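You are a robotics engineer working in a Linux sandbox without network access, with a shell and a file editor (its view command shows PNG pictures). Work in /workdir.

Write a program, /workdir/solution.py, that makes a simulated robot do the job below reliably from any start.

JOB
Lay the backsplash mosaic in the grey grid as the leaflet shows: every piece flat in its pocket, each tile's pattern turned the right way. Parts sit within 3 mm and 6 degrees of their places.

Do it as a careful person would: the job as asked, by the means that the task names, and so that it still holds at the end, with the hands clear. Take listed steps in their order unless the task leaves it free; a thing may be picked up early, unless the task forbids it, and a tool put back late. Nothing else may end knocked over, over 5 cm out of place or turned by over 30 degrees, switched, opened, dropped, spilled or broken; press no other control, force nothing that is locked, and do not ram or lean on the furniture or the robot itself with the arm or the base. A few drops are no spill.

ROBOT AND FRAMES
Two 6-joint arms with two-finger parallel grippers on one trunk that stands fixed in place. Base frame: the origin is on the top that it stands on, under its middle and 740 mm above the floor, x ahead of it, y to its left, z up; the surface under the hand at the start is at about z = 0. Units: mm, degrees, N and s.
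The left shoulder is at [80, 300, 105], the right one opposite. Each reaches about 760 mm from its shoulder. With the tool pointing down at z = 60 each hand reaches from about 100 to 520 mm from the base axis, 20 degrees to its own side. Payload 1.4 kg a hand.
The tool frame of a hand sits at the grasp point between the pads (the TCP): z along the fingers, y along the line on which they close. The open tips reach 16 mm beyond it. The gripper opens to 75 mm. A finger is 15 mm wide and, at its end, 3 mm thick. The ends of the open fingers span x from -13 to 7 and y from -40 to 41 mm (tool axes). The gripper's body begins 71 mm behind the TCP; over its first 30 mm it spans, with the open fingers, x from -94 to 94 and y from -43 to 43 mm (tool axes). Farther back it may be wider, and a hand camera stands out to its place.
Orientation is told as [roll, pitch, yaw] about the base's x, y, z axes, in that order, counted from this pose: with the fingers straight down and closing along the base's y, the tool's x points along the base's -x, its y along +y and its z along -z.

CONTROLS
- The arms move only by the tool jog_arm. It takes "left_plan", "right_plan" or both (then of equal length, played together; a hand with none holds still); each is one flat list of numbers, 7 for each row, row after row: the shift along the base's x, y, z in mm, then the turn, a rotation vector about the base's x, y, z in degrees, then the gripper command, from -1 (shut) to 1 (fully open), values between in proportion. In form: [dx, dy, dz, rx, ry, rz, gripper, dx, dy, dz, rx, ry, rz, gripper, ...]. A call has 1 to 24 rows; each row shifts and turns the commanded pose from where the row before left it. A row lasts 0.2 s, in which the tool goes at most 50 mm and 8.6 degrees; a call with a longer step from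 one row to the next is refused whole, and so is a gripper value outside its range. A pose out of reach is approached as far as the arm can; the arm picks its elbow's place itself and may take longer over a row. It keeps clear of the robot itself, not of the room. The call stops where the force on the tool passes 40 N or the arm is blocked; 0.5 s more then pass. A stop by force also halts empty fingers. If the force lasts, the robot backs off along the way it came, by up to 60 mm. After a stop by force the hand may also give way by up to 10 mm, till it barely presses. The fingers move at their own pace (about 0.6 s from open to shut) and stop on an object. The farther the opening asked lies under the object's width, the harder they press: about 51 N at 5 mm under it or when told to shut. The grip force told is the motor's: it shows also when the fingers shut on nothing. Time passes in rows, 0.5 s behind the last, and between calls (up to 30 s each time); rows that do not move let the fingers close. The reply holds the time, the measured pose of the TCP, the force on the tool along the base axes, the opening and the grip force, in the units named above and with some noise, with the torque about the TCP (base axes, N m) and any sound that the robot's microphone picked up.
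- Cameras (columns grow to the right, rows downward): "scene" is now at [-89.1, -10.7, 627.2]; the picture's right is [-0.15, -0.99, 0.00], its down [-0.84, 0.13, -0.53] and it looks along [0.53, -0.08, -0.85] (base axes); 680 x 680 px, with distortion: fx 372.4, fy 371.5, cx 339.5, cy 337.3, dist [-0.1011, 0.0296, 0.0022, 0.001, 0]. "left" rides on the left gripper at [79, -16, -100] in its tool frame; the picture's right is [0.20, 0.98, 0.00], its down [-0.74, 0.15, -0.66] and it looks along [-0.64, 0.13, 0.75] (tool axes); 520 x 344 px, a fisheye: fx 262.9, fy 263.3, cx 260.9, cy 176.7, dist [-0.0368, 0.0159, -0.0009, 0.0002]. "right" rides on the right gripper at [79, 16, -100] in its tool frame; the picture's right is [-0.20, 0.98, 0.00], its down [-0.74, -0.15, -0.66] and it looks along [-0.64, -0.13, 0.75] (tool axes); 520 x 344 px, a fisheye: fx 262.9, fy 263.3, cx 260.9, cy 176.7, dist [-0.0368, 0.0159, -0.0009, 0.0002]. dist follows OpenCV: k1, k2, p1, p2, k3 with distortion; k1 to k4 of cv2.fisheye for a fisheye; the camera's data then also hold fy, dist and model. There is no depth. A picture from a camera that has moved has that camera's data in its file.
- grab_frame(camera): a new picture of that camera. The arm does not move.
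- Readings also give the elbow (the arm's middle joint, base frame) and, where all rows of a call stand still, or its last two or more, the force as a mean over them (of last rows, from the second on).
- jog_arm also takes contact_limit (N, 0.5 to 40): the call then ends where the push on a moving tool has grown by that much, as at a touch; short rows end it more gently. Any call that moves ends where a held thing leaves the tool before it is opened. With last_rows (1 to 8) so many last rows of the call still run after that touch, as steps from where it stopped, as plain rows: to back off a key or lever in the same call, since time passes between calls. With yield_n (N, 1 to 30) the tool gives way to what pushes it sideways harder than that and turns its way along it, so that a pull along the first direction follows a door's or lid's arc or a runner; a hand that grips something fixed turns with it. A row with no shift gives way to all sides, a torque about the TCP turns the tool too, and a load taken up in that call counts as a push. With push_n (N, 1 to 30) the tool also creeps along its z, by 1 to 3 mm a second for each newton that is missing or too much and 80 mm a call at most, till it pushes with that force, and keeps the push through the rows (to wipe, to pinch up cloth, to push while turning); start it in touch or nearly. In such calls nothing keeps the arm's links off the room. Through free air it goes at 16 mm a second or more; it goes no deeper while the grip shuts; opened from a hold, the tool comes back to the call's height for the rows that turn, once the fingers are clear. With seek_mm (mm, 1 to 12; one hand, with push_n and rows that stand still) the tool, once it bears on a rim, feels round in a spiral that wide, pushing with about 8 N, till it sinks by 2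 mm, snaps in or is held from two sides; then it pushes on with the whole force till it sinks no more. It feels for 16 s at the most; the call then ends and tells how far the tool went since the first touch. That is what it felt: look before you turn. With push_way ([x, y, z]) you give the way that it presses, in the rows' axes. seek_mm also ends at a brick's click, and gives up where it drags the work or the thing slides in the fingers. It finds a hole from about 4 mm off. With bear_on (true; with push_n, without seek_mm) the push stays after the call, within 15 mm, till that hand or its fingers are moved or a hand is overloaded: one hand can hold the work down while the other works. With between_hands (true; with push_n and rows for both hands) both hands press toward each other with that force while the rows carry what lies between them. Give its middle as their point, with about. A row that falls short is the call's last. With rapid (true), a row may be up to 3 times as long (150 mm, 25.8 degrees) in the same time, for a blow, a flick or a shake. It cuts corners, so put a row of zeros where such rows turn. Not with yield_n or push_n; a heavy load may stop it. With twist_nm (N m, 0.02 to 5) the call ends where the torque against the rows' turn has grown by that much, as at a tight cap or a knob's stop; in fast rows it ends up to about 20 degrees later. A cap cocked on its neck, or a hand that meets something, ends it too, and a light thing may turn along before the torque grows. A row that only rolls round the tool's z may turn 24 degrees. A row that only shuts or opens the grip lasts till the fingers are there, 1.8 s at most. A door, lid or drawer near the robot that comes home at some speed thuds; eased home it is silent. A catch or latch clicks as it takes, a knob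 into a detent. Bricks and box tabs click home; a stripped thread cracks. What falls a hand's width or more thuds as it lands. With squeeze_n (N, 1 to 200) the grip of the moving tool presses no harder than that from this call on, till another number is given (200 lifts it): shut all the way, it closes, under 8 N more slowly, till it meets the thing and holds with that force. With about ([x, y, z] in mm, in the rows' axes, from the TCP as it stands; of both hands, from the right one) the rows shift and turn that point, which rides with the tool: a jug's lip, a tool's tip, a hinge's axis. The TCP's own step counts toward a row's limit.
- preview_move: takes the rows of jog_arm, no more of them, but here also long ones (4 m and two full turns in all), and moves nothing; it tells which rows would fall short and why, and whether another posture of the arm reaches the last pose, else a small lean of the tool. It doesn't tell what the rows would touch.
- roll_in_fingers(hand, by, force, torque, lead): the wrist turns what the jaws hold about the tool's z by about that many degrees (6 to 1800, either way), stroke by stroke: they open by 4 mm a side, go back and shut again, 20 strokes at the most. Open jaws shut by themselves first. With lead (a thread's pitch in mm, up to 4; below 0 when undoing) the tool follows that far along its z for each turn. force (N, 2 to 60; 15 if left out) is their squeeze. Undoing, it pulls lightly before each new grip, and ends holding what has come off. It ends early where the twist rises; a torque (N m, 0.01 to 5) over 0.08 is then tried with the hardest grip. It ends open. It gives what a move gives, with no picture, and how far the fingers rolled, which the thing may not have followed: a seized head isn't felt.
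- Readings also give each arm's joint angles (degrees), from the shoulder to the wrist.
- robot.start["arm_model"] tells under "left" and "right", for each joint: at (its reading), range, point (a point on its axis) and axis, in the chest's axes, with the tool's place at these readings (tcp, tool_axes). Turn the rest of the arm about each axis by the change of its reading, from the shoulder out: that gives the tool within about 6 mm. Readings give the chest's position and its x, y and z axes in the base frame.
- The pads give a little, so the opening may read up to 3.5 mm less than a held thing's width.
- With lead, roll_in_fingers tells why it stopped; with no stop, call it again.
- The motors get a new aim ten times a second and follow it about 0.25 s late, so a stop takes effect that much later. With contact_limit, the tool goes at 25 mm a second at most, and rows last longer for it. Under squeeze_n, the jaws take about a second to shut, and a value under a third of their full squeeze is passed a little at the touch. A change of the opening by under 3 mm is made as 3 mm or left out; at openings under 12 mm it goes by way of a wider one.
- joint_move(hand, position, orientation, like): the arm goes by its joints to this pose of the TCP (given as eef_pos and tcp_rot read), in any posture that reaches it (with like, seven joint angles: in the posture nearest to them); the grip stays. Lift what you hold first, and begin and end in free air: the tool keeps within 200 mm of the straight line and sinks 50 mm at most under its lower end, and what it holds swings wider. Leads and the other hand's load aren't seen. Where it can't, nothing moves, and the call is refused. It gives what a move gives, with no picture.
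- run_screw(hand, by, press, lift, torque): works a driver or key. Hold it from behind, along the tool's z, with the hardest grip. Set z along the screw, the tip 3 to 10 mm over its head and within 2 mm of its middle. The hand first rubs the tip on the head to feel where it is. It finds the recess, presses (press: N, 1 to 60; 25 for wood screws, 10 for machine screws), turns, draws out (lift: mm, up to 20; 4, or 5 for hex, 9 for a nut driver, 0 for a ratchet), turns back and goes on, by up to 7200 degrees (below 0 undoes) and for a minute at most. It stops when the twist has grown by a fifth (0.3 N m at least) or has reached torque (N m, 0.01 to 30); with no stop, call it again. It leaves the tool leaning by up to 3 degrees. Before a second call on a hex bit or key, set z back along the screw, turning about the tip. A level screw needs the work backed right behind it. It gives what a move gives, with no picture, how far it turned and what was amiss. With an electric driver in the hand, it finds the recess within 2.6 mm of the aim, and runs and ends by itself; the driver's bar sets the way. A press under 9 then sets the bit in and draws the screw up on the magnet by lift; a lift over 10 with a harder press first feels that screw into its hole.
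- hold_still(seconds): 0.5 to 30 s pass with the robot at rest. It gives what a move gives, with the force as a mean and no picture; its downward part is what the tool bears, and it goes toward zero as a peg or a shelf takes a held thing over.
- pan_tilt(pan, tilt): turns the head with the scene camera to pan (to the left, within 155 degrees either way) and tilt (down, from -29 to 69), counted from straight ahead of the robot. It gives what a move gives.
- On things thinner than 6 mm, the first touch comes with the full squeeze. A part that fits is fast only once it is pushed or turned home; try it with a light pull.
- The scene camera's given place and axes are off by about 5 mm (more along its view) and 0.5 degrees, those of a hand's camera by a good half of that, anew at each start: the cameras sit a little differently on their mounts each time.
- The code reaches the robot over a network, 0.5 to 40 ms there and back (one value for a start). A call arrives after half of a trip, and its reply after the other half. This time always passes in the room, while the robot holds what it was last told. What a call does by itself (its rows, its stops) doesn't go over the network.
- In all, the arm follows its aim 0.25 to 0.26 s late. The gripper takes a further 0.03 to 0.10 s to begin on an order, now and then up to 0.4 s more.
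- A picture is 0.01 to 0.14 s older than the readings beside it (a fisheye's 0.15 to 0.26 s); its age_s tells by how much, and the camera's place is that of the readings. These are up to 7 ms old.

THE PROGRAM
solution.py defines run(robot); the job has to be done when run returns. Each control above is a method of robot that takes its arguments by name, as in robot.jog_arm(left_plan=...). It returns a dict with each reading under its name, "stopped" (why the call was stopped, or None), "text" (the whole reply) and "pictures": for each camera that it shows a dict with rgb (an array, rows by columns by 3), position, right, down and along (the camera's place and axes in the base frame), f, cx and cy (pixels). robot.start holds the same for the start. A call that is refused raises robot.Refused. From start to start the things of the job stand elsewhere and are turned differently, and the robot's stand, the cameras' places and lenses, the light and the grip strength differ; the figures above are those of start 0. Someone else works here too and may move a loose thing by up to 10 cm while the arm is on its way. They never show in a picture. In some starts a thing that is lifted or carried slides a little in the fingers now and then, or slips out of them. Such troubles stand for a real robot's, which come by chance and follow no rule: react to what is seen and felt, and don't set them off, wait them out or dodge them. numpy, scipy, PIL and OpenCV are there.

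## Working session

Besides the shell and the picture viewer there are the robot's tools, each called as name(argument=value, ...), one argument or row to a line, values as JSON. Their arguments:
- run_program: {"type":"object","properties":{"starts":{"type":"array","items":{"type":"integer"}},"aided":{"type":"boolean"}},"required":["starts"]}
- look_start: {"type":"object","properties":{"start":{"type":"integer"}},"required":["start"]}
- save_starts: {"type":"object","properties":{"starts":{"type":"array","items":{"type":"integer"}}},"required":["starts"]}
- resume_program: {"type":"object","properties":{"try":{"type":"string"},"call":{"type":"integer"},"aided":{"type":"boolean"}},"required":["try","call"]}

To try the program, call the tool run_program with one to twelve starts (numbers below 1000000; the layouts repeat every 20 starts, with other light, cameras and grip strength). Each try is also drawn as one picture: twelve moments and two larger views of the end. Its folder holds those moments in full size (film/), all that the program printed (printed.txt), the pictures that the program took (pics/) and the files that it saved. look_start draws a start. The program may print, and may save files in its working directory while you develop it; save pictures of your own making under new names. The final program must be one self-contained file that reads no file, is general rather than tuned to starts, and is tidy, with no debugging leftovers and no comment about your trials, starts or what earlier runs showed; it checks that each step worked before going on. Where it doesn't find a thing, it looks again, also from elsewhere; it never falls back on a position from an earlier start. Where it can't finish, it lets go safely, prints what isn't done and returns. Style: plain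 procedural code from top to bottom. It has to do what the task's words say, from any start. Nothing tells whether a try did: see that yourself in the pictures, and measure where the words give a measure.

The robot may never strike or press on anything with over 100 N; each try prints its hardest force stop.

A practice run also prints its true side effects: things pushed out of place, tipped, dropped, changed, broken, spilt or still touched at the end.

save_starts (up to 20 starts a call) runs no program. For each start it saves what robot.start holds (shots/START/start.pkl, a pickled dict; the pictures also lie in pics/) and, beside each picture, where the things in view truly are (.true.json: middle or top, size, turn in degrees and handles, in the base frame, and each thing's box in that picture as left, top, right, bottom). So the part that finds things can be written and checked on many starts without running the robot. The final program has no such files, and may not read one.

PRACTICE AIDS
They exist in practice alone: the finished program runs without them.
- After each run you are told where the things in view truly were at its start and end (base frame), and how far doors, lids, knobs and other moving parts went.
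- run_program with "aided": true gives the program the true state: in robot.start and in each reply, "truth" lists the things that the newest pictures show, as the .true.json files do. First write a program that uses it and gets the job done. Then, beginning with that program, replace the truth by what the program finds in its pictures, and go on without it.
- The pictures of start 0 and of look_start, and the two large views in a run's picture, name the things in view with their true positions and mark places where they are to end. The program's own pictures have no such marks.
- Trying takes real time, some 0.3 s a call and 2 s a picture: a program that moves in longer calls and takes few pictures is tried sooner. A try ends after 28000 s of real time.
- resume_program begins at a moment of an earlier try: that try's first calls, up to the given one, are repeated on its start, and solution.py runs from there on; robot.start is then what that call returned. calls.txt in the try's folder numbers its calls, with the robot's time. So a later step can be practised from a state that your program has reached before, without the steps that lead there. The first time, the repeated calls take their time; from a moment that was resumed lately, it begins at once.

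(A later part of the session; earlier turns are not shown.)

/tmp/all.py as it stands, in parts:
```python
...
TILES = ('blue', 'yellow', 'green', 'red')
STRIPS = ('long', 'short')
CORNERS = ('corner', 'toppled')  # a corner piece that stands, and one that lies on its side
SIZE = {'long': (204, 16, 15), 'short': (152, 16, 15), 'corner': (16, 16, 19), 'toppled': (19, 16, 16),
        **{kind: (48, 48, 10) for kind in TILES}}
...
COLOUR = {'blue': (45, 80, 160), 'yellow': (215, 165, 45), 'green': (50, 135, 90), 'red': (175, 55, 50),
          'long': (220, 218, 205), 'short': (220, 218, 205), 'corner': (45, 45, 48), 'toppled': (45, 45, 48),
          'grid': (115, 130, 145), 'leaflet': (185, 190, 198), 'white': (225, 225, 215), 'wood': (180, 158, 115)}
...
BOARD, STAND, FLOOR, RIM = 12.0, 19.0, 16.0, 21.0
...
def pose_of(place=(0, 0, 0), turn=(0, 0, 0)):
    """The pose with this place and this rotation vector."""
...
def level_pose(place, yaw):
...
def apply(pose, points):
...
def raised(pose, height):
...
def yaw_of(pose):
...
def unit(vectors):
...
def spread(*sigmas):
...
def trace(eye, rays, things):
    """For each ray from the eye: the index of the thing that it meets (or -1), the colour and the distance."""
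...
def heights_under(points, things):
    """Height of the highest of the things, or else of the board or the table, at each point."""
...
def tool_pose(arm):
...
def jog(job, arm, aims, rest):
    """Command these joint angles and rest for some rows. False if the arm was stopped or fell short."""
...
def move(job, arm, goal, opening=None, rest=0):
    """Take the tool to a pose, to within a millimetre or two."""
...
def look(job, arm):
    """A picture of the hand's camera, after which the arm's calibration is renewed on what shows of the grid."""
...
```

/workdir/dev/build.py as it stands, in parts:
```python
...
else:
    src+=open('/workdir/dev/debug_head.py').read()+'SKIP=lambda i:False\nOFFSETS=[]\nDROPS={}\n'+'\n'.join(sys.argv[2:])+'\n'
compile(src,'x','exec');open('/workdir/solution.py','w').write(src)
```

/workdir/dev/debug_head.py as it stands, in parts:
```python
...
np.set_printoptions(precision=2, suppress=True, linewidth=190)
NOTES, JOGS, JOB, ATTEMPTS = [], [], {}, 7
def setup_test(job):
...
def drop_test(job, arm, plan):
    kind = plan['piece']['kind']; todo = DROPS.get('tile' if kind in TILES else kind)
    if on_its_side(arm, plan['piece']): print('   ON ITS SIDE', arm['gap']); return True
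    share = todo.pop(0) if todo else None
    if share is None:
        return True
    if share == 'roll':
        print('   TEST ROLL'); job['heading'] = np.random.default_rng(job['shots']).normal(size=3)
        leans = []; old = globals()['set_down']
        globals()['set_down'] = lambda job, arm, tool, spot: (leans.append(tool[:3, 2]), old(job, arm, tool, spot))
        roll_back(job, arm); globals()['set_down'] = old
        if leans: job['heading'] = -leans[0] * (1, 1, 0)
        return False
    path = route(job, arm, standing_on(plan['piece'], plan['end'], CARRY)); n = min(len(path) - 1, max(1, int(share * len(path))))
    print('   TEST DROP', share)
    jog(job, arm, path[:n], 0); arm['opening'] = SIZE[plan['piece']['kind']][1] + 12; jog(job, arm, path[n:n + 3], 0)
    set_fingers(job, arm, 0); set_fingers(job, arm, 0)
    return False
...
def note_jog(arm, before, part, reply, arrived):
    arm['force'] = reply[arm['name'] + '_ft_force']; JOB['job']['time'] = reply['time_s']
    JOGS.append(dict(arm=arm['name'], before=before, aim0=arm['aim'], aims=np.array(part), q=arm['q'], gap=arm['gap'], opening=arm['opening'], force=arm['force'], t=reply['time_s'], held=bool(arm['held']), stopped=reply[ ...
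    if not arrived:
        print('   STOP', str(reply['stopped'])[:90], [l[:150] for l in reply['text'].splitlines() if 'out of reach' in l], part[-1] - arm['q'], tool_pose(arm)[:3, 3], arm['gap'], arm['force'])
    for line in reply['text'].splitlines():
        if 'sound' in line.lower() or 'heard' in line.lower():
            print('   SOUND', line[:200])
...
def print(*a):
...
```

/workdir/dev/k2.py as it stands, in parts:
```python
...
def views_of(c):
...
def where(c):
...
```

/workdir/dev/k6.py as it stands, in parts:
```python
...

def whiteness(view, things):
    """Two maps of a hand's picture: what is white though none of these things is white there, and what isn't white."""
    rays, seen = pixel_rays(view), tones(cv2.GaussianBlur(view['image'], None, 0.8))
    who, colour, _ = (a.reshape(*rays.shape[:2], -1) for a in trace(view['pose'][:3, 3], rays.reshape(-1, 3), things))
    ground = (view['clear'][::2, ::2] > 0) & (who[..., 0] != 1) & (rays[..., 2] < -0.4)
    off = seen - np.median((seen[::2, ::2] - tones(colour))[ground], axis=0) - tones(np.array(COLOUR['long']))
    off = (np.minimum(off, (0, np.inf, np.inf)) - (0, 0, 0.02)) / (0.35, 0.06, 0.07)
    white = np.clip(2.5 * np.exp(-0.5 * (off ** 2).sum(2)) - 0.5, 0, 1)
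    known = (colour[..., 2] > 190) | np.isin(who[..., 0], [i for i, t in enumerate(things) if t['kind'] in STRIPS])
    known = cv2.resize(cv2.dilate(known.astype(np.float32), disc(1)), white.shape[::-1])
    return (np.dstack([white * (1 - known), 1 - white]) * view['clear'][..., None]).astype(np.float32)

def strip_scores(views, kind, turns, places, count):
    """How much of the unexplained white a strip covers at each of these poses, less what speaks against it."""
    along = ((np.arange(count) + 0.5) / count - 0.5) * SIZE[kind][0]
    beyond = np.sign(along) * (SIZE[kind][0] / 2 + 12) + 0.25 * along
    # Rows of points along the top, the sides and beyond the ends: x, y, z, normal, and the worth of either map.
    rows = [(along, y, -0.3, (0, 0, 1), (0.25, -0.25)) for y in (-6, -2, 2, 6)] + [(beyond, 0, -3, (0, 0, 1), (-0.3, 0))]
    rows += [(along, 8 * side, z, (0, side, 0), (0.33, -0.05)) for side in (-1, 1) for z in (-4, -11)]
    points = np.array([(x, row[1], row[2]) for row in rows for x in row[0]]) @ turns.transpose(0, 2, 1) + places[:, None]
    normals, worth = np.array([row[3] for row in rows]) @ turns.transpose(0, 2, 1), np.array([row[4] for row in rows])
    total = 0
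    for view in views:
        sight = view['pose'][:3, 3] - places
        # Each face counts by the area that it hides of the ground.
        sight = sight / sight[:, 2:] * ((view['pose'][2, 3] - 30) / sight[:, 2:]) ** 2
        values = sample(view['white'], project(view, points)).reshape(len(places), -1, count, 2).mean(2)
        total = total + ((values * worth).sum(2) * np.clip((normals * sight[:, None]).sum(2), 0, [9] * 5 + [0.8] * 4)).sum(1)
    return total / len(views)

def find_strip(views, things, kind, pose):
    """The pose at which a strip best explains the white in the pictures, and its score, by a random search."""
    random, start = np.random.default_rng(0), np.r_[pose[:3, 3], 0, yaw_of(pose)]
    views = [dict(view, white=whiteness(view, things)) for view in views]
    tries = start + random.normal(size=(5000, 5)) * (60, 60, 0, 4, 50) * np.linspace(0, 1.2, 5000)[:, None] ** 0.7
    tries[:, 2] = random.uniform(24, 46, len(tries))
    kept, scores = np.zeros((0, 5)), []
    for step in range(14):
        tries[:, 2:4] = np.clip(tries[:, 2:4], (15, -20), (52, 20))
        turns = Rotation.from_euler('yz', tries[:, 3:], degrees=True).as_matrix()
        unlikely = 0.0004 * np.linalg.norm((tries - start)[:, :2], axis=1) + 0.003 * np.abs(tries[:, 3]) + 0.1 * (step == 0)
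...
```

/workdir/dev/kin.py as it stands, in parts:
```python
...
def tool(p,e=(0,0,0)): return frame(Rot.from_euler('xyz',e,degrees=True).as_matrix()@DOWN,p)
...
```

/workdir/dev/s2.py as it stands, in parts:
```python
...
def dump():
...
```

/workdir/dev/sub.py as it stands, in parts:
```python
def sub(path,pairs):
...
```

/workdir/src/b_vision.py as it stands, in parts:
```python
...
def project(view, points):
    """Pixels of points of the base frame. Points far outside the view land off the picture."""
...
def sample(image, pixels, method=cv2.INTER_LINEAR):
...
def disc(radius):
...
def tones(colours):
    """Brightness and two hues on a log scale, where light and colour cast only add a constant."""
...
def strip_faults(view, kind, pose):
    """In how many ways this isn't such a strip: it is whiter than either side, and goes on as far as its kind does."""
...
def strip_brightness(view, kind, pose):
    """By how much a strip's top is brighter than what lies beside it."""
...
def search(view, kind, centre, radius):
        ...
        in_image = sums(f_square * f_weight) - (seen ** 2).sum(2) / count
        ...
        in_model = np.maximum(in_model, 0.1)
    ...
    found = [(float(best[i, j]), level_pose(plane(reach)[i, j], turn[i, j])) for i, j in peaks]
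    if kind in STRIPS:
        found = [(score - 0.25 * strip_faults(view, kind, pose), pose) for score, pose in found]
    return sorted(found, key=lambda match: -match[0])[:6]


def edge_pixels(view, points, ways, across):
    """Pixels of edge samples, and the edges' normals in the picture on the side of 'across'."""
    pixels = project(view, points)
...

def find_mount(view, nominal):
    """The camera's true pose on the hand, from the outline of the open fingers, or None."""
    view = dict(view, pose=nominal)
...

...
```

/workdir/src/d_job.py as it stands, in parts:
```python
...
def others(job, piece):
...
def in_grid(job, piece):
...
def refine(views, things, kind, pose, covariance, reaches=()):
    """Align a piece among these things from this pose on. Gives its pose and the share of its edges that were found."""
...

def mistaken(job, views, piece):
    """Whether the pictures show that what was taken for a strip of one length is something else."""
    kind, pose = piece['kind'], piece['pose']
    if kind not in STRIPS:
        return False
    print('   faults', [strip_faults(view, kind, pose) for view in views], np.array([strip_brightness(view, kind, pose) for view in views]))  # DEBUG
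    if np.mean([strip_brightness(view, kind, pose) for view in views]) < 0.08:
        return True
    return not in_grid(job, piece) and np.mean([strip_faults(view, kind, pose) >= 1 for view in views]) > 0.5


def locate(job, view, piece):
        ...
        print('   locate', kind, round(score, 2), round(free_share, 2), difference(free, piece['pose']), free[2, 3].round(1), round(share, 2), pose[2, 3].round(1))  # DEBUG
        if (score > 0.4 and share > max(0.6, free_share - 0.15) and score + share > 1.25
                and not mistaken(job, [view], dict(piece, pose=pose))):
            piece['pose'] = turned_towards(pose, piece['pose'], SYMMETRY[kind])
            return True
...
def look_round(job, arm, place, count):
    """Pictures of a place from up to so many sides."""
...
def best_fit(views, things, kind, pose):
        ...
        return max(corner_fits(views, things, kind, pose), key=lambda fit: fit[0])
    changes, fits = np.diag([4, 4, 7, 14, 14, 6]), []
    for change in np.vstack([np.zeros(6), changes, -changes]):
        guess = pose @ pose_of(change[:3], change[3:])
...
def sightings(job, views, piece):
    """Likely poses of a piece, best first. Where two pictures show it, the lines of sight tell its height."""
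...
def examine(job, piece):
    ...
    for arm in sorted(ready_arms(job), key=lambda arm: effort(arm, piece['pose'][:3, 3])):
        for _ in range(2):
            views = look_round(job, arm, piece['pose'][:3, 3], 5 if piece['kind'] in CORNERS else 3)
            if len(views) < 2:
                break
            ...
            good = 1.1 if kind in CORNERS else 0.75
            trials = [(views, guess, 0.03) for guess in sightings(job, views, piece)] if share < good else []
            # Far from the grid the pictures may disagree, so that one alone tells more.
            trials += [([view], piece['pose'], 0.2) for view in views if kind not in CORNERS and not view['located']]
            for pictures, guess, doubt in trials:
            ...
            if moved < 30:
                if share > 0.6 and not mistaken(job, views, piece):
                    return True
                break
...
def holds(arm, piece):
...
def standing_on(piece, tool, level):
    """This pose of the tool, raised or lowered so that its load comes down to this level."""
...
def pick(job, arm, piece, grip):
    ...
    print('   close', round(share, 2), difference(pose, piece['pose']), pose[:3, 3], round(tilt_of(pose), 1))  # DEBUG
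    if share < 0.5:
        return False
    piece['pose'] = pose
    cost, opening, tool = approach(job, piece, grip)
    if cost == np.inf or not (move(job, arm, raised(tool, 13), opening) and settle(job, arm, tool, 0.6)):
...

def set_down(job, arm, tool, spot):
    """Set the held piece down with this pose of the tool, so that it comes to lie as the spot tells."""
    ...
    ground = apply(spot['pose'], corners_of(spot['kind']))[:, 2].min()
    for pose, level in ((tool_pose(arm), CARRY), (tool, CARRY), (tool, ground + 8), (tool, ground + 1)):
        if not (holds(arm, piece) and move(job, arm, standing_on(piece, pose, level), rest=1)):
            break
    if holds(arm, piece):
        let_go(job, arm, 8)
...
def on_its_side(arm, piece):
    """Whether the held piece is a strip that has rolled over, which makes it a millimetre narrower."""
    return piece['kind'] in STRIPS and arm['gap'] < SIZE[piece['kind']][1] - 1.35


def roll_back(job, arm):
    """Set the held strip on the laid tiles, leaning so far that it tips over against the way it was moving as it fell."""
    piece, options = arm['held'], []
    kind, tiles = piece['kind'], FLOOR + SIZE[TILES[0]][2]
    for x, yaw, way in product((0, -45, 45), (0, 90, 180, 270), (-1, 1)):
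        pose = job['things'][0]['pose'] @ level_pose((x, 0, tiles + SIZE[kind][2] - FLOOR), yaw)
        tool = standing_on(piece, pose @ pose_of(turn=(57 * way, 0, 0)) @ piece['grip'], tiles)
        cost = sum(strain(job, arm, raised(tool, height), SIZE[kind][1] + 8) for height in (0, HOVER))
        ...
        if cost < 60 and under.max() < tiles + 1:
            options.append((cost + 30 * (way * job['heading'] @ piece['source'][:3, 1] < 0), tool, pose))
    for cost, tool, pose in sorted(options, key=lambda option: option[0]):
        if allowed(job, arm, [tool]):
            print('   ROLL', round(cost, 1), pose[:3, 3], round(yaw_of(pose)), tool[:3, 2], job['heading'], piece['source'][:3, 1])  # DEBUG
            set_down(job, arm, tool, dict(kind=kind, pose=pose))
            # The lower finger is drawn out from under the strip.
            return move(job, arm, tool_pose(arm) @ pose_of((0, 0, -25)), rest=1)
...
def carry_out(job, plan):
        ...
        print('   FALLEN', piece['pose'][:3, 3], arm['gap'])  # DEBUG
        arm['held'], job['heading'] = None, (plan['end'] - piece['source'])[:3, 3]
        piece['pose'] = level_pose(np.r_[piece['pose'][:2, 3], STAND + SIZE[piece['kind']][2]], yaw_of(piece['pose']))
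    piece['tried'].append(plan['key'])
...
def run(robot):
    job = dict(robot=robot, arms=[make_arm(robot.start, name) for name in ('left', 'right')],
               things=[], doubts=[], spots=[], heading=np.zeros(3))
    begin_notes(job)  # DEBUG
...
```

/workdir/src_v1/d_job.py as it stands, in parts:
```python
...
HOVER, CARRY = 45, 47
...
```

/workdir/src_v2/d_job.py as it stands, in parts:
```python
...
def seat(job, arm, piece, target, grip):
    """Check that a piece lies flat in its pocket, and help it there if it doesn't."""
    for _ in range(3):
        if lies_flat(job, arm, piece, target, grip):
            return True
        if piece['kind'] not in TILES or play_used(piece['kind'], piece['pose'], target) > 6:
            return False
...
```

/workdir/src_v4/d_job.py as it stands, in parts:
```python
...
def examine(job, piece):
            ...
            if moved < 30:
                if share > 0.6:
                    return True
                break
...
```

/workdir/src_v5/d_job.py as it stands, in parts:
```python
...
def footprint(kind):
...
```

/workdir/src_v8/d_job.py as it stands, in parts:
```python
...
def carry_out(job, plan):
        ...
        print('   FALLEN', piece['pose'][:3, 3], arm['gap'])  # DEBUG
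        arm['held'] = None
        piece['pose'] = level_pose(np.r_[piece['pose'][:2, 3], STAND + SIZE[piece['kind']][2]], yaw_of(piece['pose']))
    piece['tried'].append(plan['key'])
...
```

View /workdir/pics/a.png

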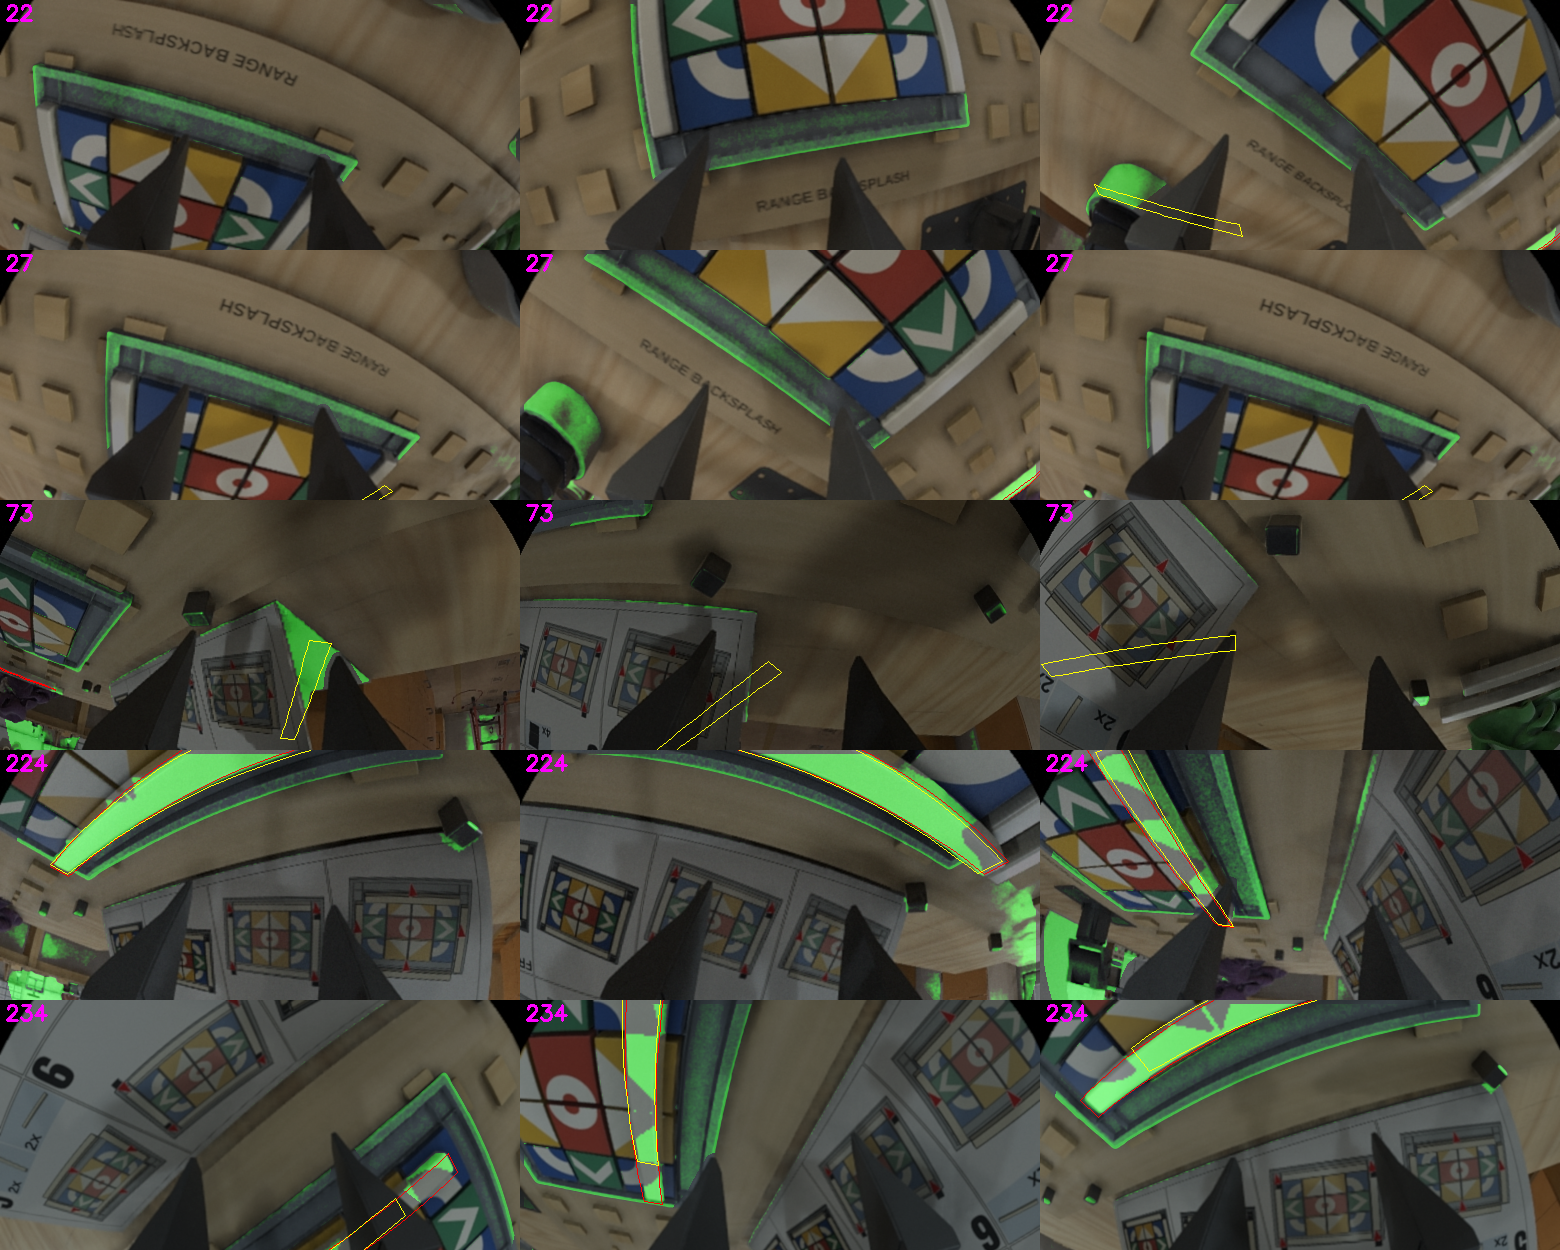

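```bash
cd /workdir; cp -r src src_v9; python3 - <<'E'
import sys;sys.path.insert(0,'dev')
from sub import sub
sub('src/b_vision.py',[
('''def find_mount(view, nominal):
''','''def whiteness(view, things):
    """Two maps of a hand's picture: what is white though none of these things is white there, and what isn't white."""
    rows, columns = np.indices(view['clear'].shape)[:, ::2, ::2]
    flat = np.dstack([(columns - view['cx']) / view['f'], (rows - view['cy']) / view['fy']])
    angles = np.linspace(0, 1.5, 60)
    angle = np.interp(np.linalg.norm(flat, axis=2), angles * np.polyval([*view['dist'][3::-1], 1], angles ** 2), angles)
    rays = np.dstack([unit(flat) * np.sin(angle)[..., None], np.cos(angle)]) @ view['pose'][:3, :3].T
    who, colour, _ = trace(view['pose'][:3, 3], rays.reshape(-1, 3), things)
    who, colour = who.reshape(rows.shape), colour.reshape(rays.shape)
    # The light and the camera's colour cast show in how the known things differ from their own colours.
    seen = tones(cv2.GaussianBlur(view['image'], None, 0.8))
    ground = (view['clear'][::2, ::2] > 0) & (who != 1) & (rays[..., 2] < -0.4)
    off = seen - np.median((seen[::2, ::2] - tones(colour))[ground], axis=0) - tones(np.array(COLOUR['long']))
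    off = (np.minimum(off, (0, np.inf, np.inf)) - (0, 0, 0.02)) / (0.35, 0.06, 0.07)
    white = np.clip(2.5 * np.exp(-0.5 * (off ** 2).sum(2)) - 0.5, 0, 1)
    known = (colour[..., 2] > 190) | np.isin(who, [i for i, thing in enumerate(things) if thing['kind'] in STRIPS])
    known = cv2.resize(cv2.dilate(known.astype(np.float32), disc(1)), white.shape[::-1])
    return (np.dstack([white * (1 - known), 1 - white]) * view['clear'][..., None]).astype(np.float32)


def strip_scores(views, kind, poses, count=50):
    """How much unexplained white a strip covers at each of these poses (x, y, z, pitch, yaw), less what isn't white."""
    along = ((np.arange(count) + 0.5) / count - 0.5) * SIZE[kind][0]
    beyond = np.sign(along) * (SIZE[kind][0] / 2 + 12) + along / 4
    # Rows of points on the top, beyond the ends and on the sides: x, y, z, normal, and what either map counts for.
    rows = [(along, y, -0.3, (0, 0, 1), (0.25, -0.25)) for y in (-6, -2, 2, 6)]
    rows += [(beyond, 0, -3, (0, 0, 1), (-0.3, 0))]
    rows += [(along, 8 * side, z, (0, side, 0), (0.33, -0.05)) for side in (-1, 1) for z in (-4, -11)]
    turns = Rotation.from_euler('yz', poses[:, 3:], degrees=True).as_matrix().transpose(0, 2, 1)
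    points = np.array([(x, row[1], row[2]) for row in rows for x in row[0]]) @ turns + poses[:, None, :3]
    normals, worth, total = np.array([row[3] for row in rows]) @ turns, np.array([row[4] for row in rows]), 0
    for view in views:
        # Each face counts by how much it hides of the ground.
        sight = view['pose'][:3, 3] - poses[:, :3]
        sight = sight / sight[:, 2:] * ((view['pose'][2, 3] - 30) / sight[:, 2:]) ** 2
        areas = np.clip((normals * sight[:, None]).sum(2), 0, [2] * 5 + [0.8] * 4)
        values = sample(view['white'], project(view, points)).reshape(len(poses), -1, count, 2).mean(2)
        total = total + ((values * worth).sum(2) * areas).sum(1)
    return total / len(views)


def find_strip(views, things, kind, pose):
    """The pose at which a strip best explains the white in the pictures, by a random search that narrows down.

    Its score is about 1 on wood, 0.5 on the mosaic, and below 0.2 where no strip of this length lies.
    """
    def changed(poses, changes):
        shifts = Rotation.from_euler('yz', poses[:, 3:], degrees=True).apply(changes[:, :3])
        return np.clip(poses + np.c_[shifts, changes[:, 3:]], start - reach, start + reach)

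    random, slides = np.random.default_rng(0), np.outer(np.linspace(-30, 30, 40), (1, 0, 0, 0, 0))
    start, reach = np.r_[pose[:2, 3], 33, 0, yaw_of(pose)], np.array([150, 150, 19, 20, 180])
    views = [dict(view, white=whiteness(view, things)) for view in views]
    changes = random.normal(size=(5000, 5)) * (60, 60, 7, 4, 50)
    changes[:, [0, 1, 4]] *= np.linspace(0, 1.2, 5000)[:, None] ** 0.7
    tries, kept, scores = changed(np.tile(start, (5000, 1)), changes), np.zeros((0, 5)), []
    for step in range(14):
        unlikely = 0.0004 * np.linalg.norm((tries - start)[:, :2], axis=1) + 0.003 * np.abs(tries[:, 3])
        rough = strip_scores(views, kind, tries) if step else strip_scores(views, kind, tries, 10) - 0.1
        scores = np.r_[scores, rough - unlikely]
        best = np.argsort(-scores)[:int(2 + 40 * 0.7 ** step)]
        kept, scores = np.vstack([kept, tries])[best], scores[best]
        changes = np.vstack([slides * 0.85 ** step, random.normal(size=(200, 5)) * (14, 4, 4, 4, 4) * 0.78 ** step])
        tries = changed(random.choice(kept, len(changes)), changes)
    slid = changed(np.tile(kept[0], (len(slides), 1)), slides)
    covered = {other: strip_scores(views, other, slid).max() * SIZE[other][0] for other in STRIPS}
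    pose = level_pose(kept[0, :3], kept[0, 4]) @ pose_of(turn=(0, kept[0, 3], 0))
    return pose, scores[0] * (covered[kind] > max(covered.values()) - 15)


def find_mount(view, nominal):
''')])
sub('src/d_job.py',[
('''    changes, fits = np.diag([4, 4, 7, 14, 14, 6]), []
''','''    if kind in STRIPS:
        pose, score = find_strip(views, things, kind, pose)
        pose, share = refine(views, things, kind, pose, spread(1.5, 1.5, 1.5, 1.5, 1.5, 1), (3, 2, 2))
        print('   strip', round(score, 2), round(share, 2))  # DEBUG
        return min(score + 0.3, share + 0.2), kind, pose
    changes, fits = np.diag([4, 4, 7, 14, 14, 6]), []
'''),
('''def mistaken(job, views, piece):
    """Whether the pictures show that what was taken for a strip of one length is something else."""
    kind, pose = piece['kind'], piece['pose']
    if kind not in STRIPS:
        return False
    print('   faults', [strip_faults(view, kind, pose) for view in views], np.array([strip_brightness(view, kind, pose) for view in views]))  # DEBUG
    if np.mean([strip_brightness(view, kind, pose) for view in views]) < 0.08:
        return True
    return not in_grid(job, piece) and np.mean([strip_faults(view, kind, pose) >= 1 for view in views]) > 0.5
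''','''def mistaken(view, kind, pose):
    """Whether the picture shows that what was taken for a strip of one length is something else."""
    return kind in STRIPS and (strip_brightness(view, kind, pose) < 0.08 or strip_faults(view, kind, pose) >= 1)
'''),
('''        if (score > 0.4 and share > max(0.6, free_share - 0.15) and score + share > 1.25
                and not mistaken(job, [view], dict(piece, pose=pose))):
''','''        if score > 0.4 and share > max(0.6, free_share - 0.15, 1.25 - score) and not mistaken(view, kind, pose):
'''),
('''        for _ in range(2):
            views = look_round(job, arm, piece['pose'][:3, 3], 5 if piece['kind'] in CORNERS else 3)
''','''        for _ in range(3):
            place = raised(piece['pose'], 12 * (piece['kind'] in STRIPS))[:3, 3]
            views = look_round(job, arm, place, 5 if piece['kind'] in CORNERS else 3)
'''),
('''            trials = [(views, guess, 0.03) for guess in sightings(job, views, piece)] if share < good else []
''','''            guesses = sightings(job, views, piece) if share < good and kind not in STRIPS else []
            trials = [(views, guess, 0.03) for guess in guesses]
'''),
("for view in views if kind not in CORNERS and not view['located']]","for view in views if kind in TILES and not view['located']]"),
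('''                if share > 0.6 and not mistaken(job, views, piece):
''','''                if share > 0.6:
'''),
('''    if share < 0.5:
        return False
    piece['pose'] = pose
''','''    if share < (0.3 if kind in STRIPS and piece['examined'] else 0.5):
        return False
    piece['pose'] = pose
'''),
('''    for pose, level in ((tool_pose(arm), CARRY), (tool, CARRY), (tool, ground + 8), (tool, ground + 1)):
        if not (holds(arm, piece) and move(job, arm, standing_on(piece, pose, level), rest=1)):
            break
''','''    for pose, level in ((tool_pose(arm), CARRY), (tool, CARRY), (tool, ground + 10), (tool, ground + clearance)):
        if not (holds(arm, piece) and move(job, arm, standing_on(piece, pose, level), rest=2)):
            break
        if level == ground + 10:
            look(job, arm)
'''),
("def set_down(job, arm, tool, spot):","def set_down(job, arm, tool, spot, clearance=1):"),
('''    return piece['kind'] in STRIPS and arm['gap'] < SIZE[piece['kind']][1] - 1.35
''','''    return piece['kind'] in STRIPS and -3 < arm['gap'] - SIZE[piece['kind']][1] < -1.35


def top_side(job, piece):
    """To which side the top of a rolled strip most likely faces: away from the higher ground that it rolled off."""
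    stands = [dict(spot, pose=raised(spot['pose'], -SIZE[spot['kind']][2])) for spot in job['spots']]
    beside = [apply(piece['source'], footprint(piece['kind']) + (0, 20 * side, 0)) for side in (-1, 1)]
    right, left = (heights_under(points, others(job, piece) + stands).mean() for points in beside)
    return np.sign(right - left + 5 * piece.get('top', np.zeros(3)) @ piece['source'][:3, 1])
'''),
('''    """Set the held strip on the laid tiles, leaning so far that it tips over against the way it was moving as it fell."""
    piece, options = arm['held'], []
    kind, tiles = piece['kind'], FLOOR + SIZE[TILES[0]][2]
''','''    """Set the held strip down on the laid tiles, leaning so far that it tips over with its top up."""
    piece, options = arm['held'], []
    kind, side, tiles = piece['kind'], top_side(job, piece), FLOOR + SIZE[TILES[0]][2]
'''),
("pose_of(turn=(57 * way, 0, 0))","pose_of(turn=(60 * way, 0, 0))"),
("cost + 30 * (way * job['heading'] @ piece['source'][:3, 1] < 0), tool","cost + 30 * (way == -side), tool"),
("tool[:3, 2], job['heading'], piece['source'][:3, 1])","tool[:3, 2], side, piece['source'][:3, 1])"),
('''            set_down(job, arm, tool, dict(kind=kind, pose=pose))
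''','''            set_down(job, arm, tool, dict(kind=kind, pose=pose), -1)
            piece['top'] = tool[:3, 2]  # should it fall back on its side
'''),
("        arm['held'], job['heading'] = None, (plan['end'] - piece['source'])[:3, 3]\n","        arm['held'] = None\n"),
(", heading=np.zeros(3))",")"),
])
sub('dev/debug_head.py',[
('''        print('   TEST ROLL'); job['heading'] = np.random.default_rng(job['shots']).normal(size=3)
        leans = []; old = globals()['set_down']
        globals()['set_down'] = lambda job, arm, tool, spot: (leans.append(tool[:3, 2]), old(job, arm, tool, spot))
        roll_back(job, arm); globals()['set_down'] = old
        if leans: job['heading'] = -leans[0] * (1, 1, 0)
''','''        print('   TEST ROLL'); plan['piece']['top'] = np.random.default_rng(job['shots']).normal(size=3)
        roll_back(job, arm); plan['piece']['top'] = -plan['piece']['top']
'''),
("n = min(len(path) - 1, max(1, int(share * len(path))))","n = max(1, int(share * len(path)))"),
("jog(job, arm, path[n:n + 3], 0)","jog(job, arm, (path + path[-1:])[n:n + 3], 0)"),
("JOB['job']['time'] = reply['time_s']\n","JOB['job']['time'] = reply['time_s']\n    if reply['time_s'] > LIMIT and not arm['held']: print('TIME LIMIT'); raise SystemExit\n"),
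("NOTES, JOGS, JOB, ATTEMPTS = [], [], {}, 7","NOTES, JOGS, JOB, ATTEMPTS, LIMIT = [], [], {}, 7, 3000"),
])
E
cat > dev/k9.py <<'E'
from k4 import *
part=int(sys.argv[1]);R={};S={}
for i,c in enumerate(C):
    if i%2!=part or where(c)=='none' or where(c)=='pocket' and i%6>1:continue
    vs=views_of(c);pose,score=find_strip(vs,c['things'],c['kind'],c['start'])
    pose,share=refine(vs,c['things'],c['kind'],pose,spread(1.5,1.5,1.5,1.5,1.5,1),(3,2,2));R[i]=(min(score+0.3,share+0.2),pose)
    if i%4<2 and where(c)!='far':S[i]=round(float(find_strip(vs,c['things'],STRIPS[c['kind']=='long'],c['start'])[1]),2)
pickle.dump(R,open('/tmp/n%d.pkl'%part,'wb'));print('swapped',len(S),{i:s for i,s in S.items() if s>0.3})
E
export OMP_NUM_THREADS=1; (python3 dev/k9.py 0 & python3 dev/k9.py 1; wait); python3 dev/k4.py n
```

```text
swapped 49 {1: 0.71, 5: 0.67, 13: 0.77, 121: 0.71, 133: 0.77, 137: 0.45, 153: 0.76, 169: 0.43, 181: 0.55, 197: 0.41, 205: 0.42, 233: 0.81, 257: 0.7, 277: 0.54, 313: 0.73}
swapped 59 {12: 0.72, 36: 0.69, 84: 0.69, 92: 0.73, 132: 0.6, 144: 0.72, 172: 0.36, 176: 0.43, 180: 1.0, 184: 0.42, 200: 0.36, 220: 0.89, 224: 0.81, 236: 0.56, 240: 0.45, 252: 0.33, 256: 0.84, 268: 0.8, 272: 0.44, 276: 0.55, 280: 0.54, 308: 0.56, 316: 0.71}
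pocket right+sure 46 right+unsure 0 wrong+sure 0 wrong+unsure 0 [0.61 0.54 0.52 0.11]
stand right+sure 38 right+unsure 0 wrong+sure 0 wrong+unsure 0 [1.28 0.51 0.52 0.26]
mosaic right+sure 70 right+unsure 0 wrong+sure 6 wrong+unsure 0 [1.02 0.55 0.73 0.33]
far right+sure 0 right+unsure 0 wrong+sure 0 wrong+unsure 13 
board right+sure 55 right+unsure 0 wrong+sure 1 wrong+unsure 0 [0.49 0.6  0.45 0.32]
21:f:0.27:-255,562,4,-67 22:f:0.31:-253,496,-7,-47 23:f:0.33:-242,522,-0,-38 24:f:0.20:48,256,17,75 25:f:0.20:51,251,18,76 27:f:0.20:11,516,-8,51 73:f:0.35:257,521,-17,-9 132:b:0.78:-13,-1,1,0 225:f:0.60:-2,12,10,9 226:f:0.50:-61,15,9,-13 227:f:0.30:47,307,4,-12 228:f:0.60:-4,13,10,10 229:f:0.46:33,9,10,7 233:m:0.68:-11,-2,-2,1 236:m:0.78:3,30,12,2 254:f:0.44:391,2,-6,89 255:m:0.92:-6,-0,1,-0 256:m:0.78:-16,3,-2,-3 257:m:0.83:-28,0,5,-0 258:m:0.88:-25,1,2,-2
```

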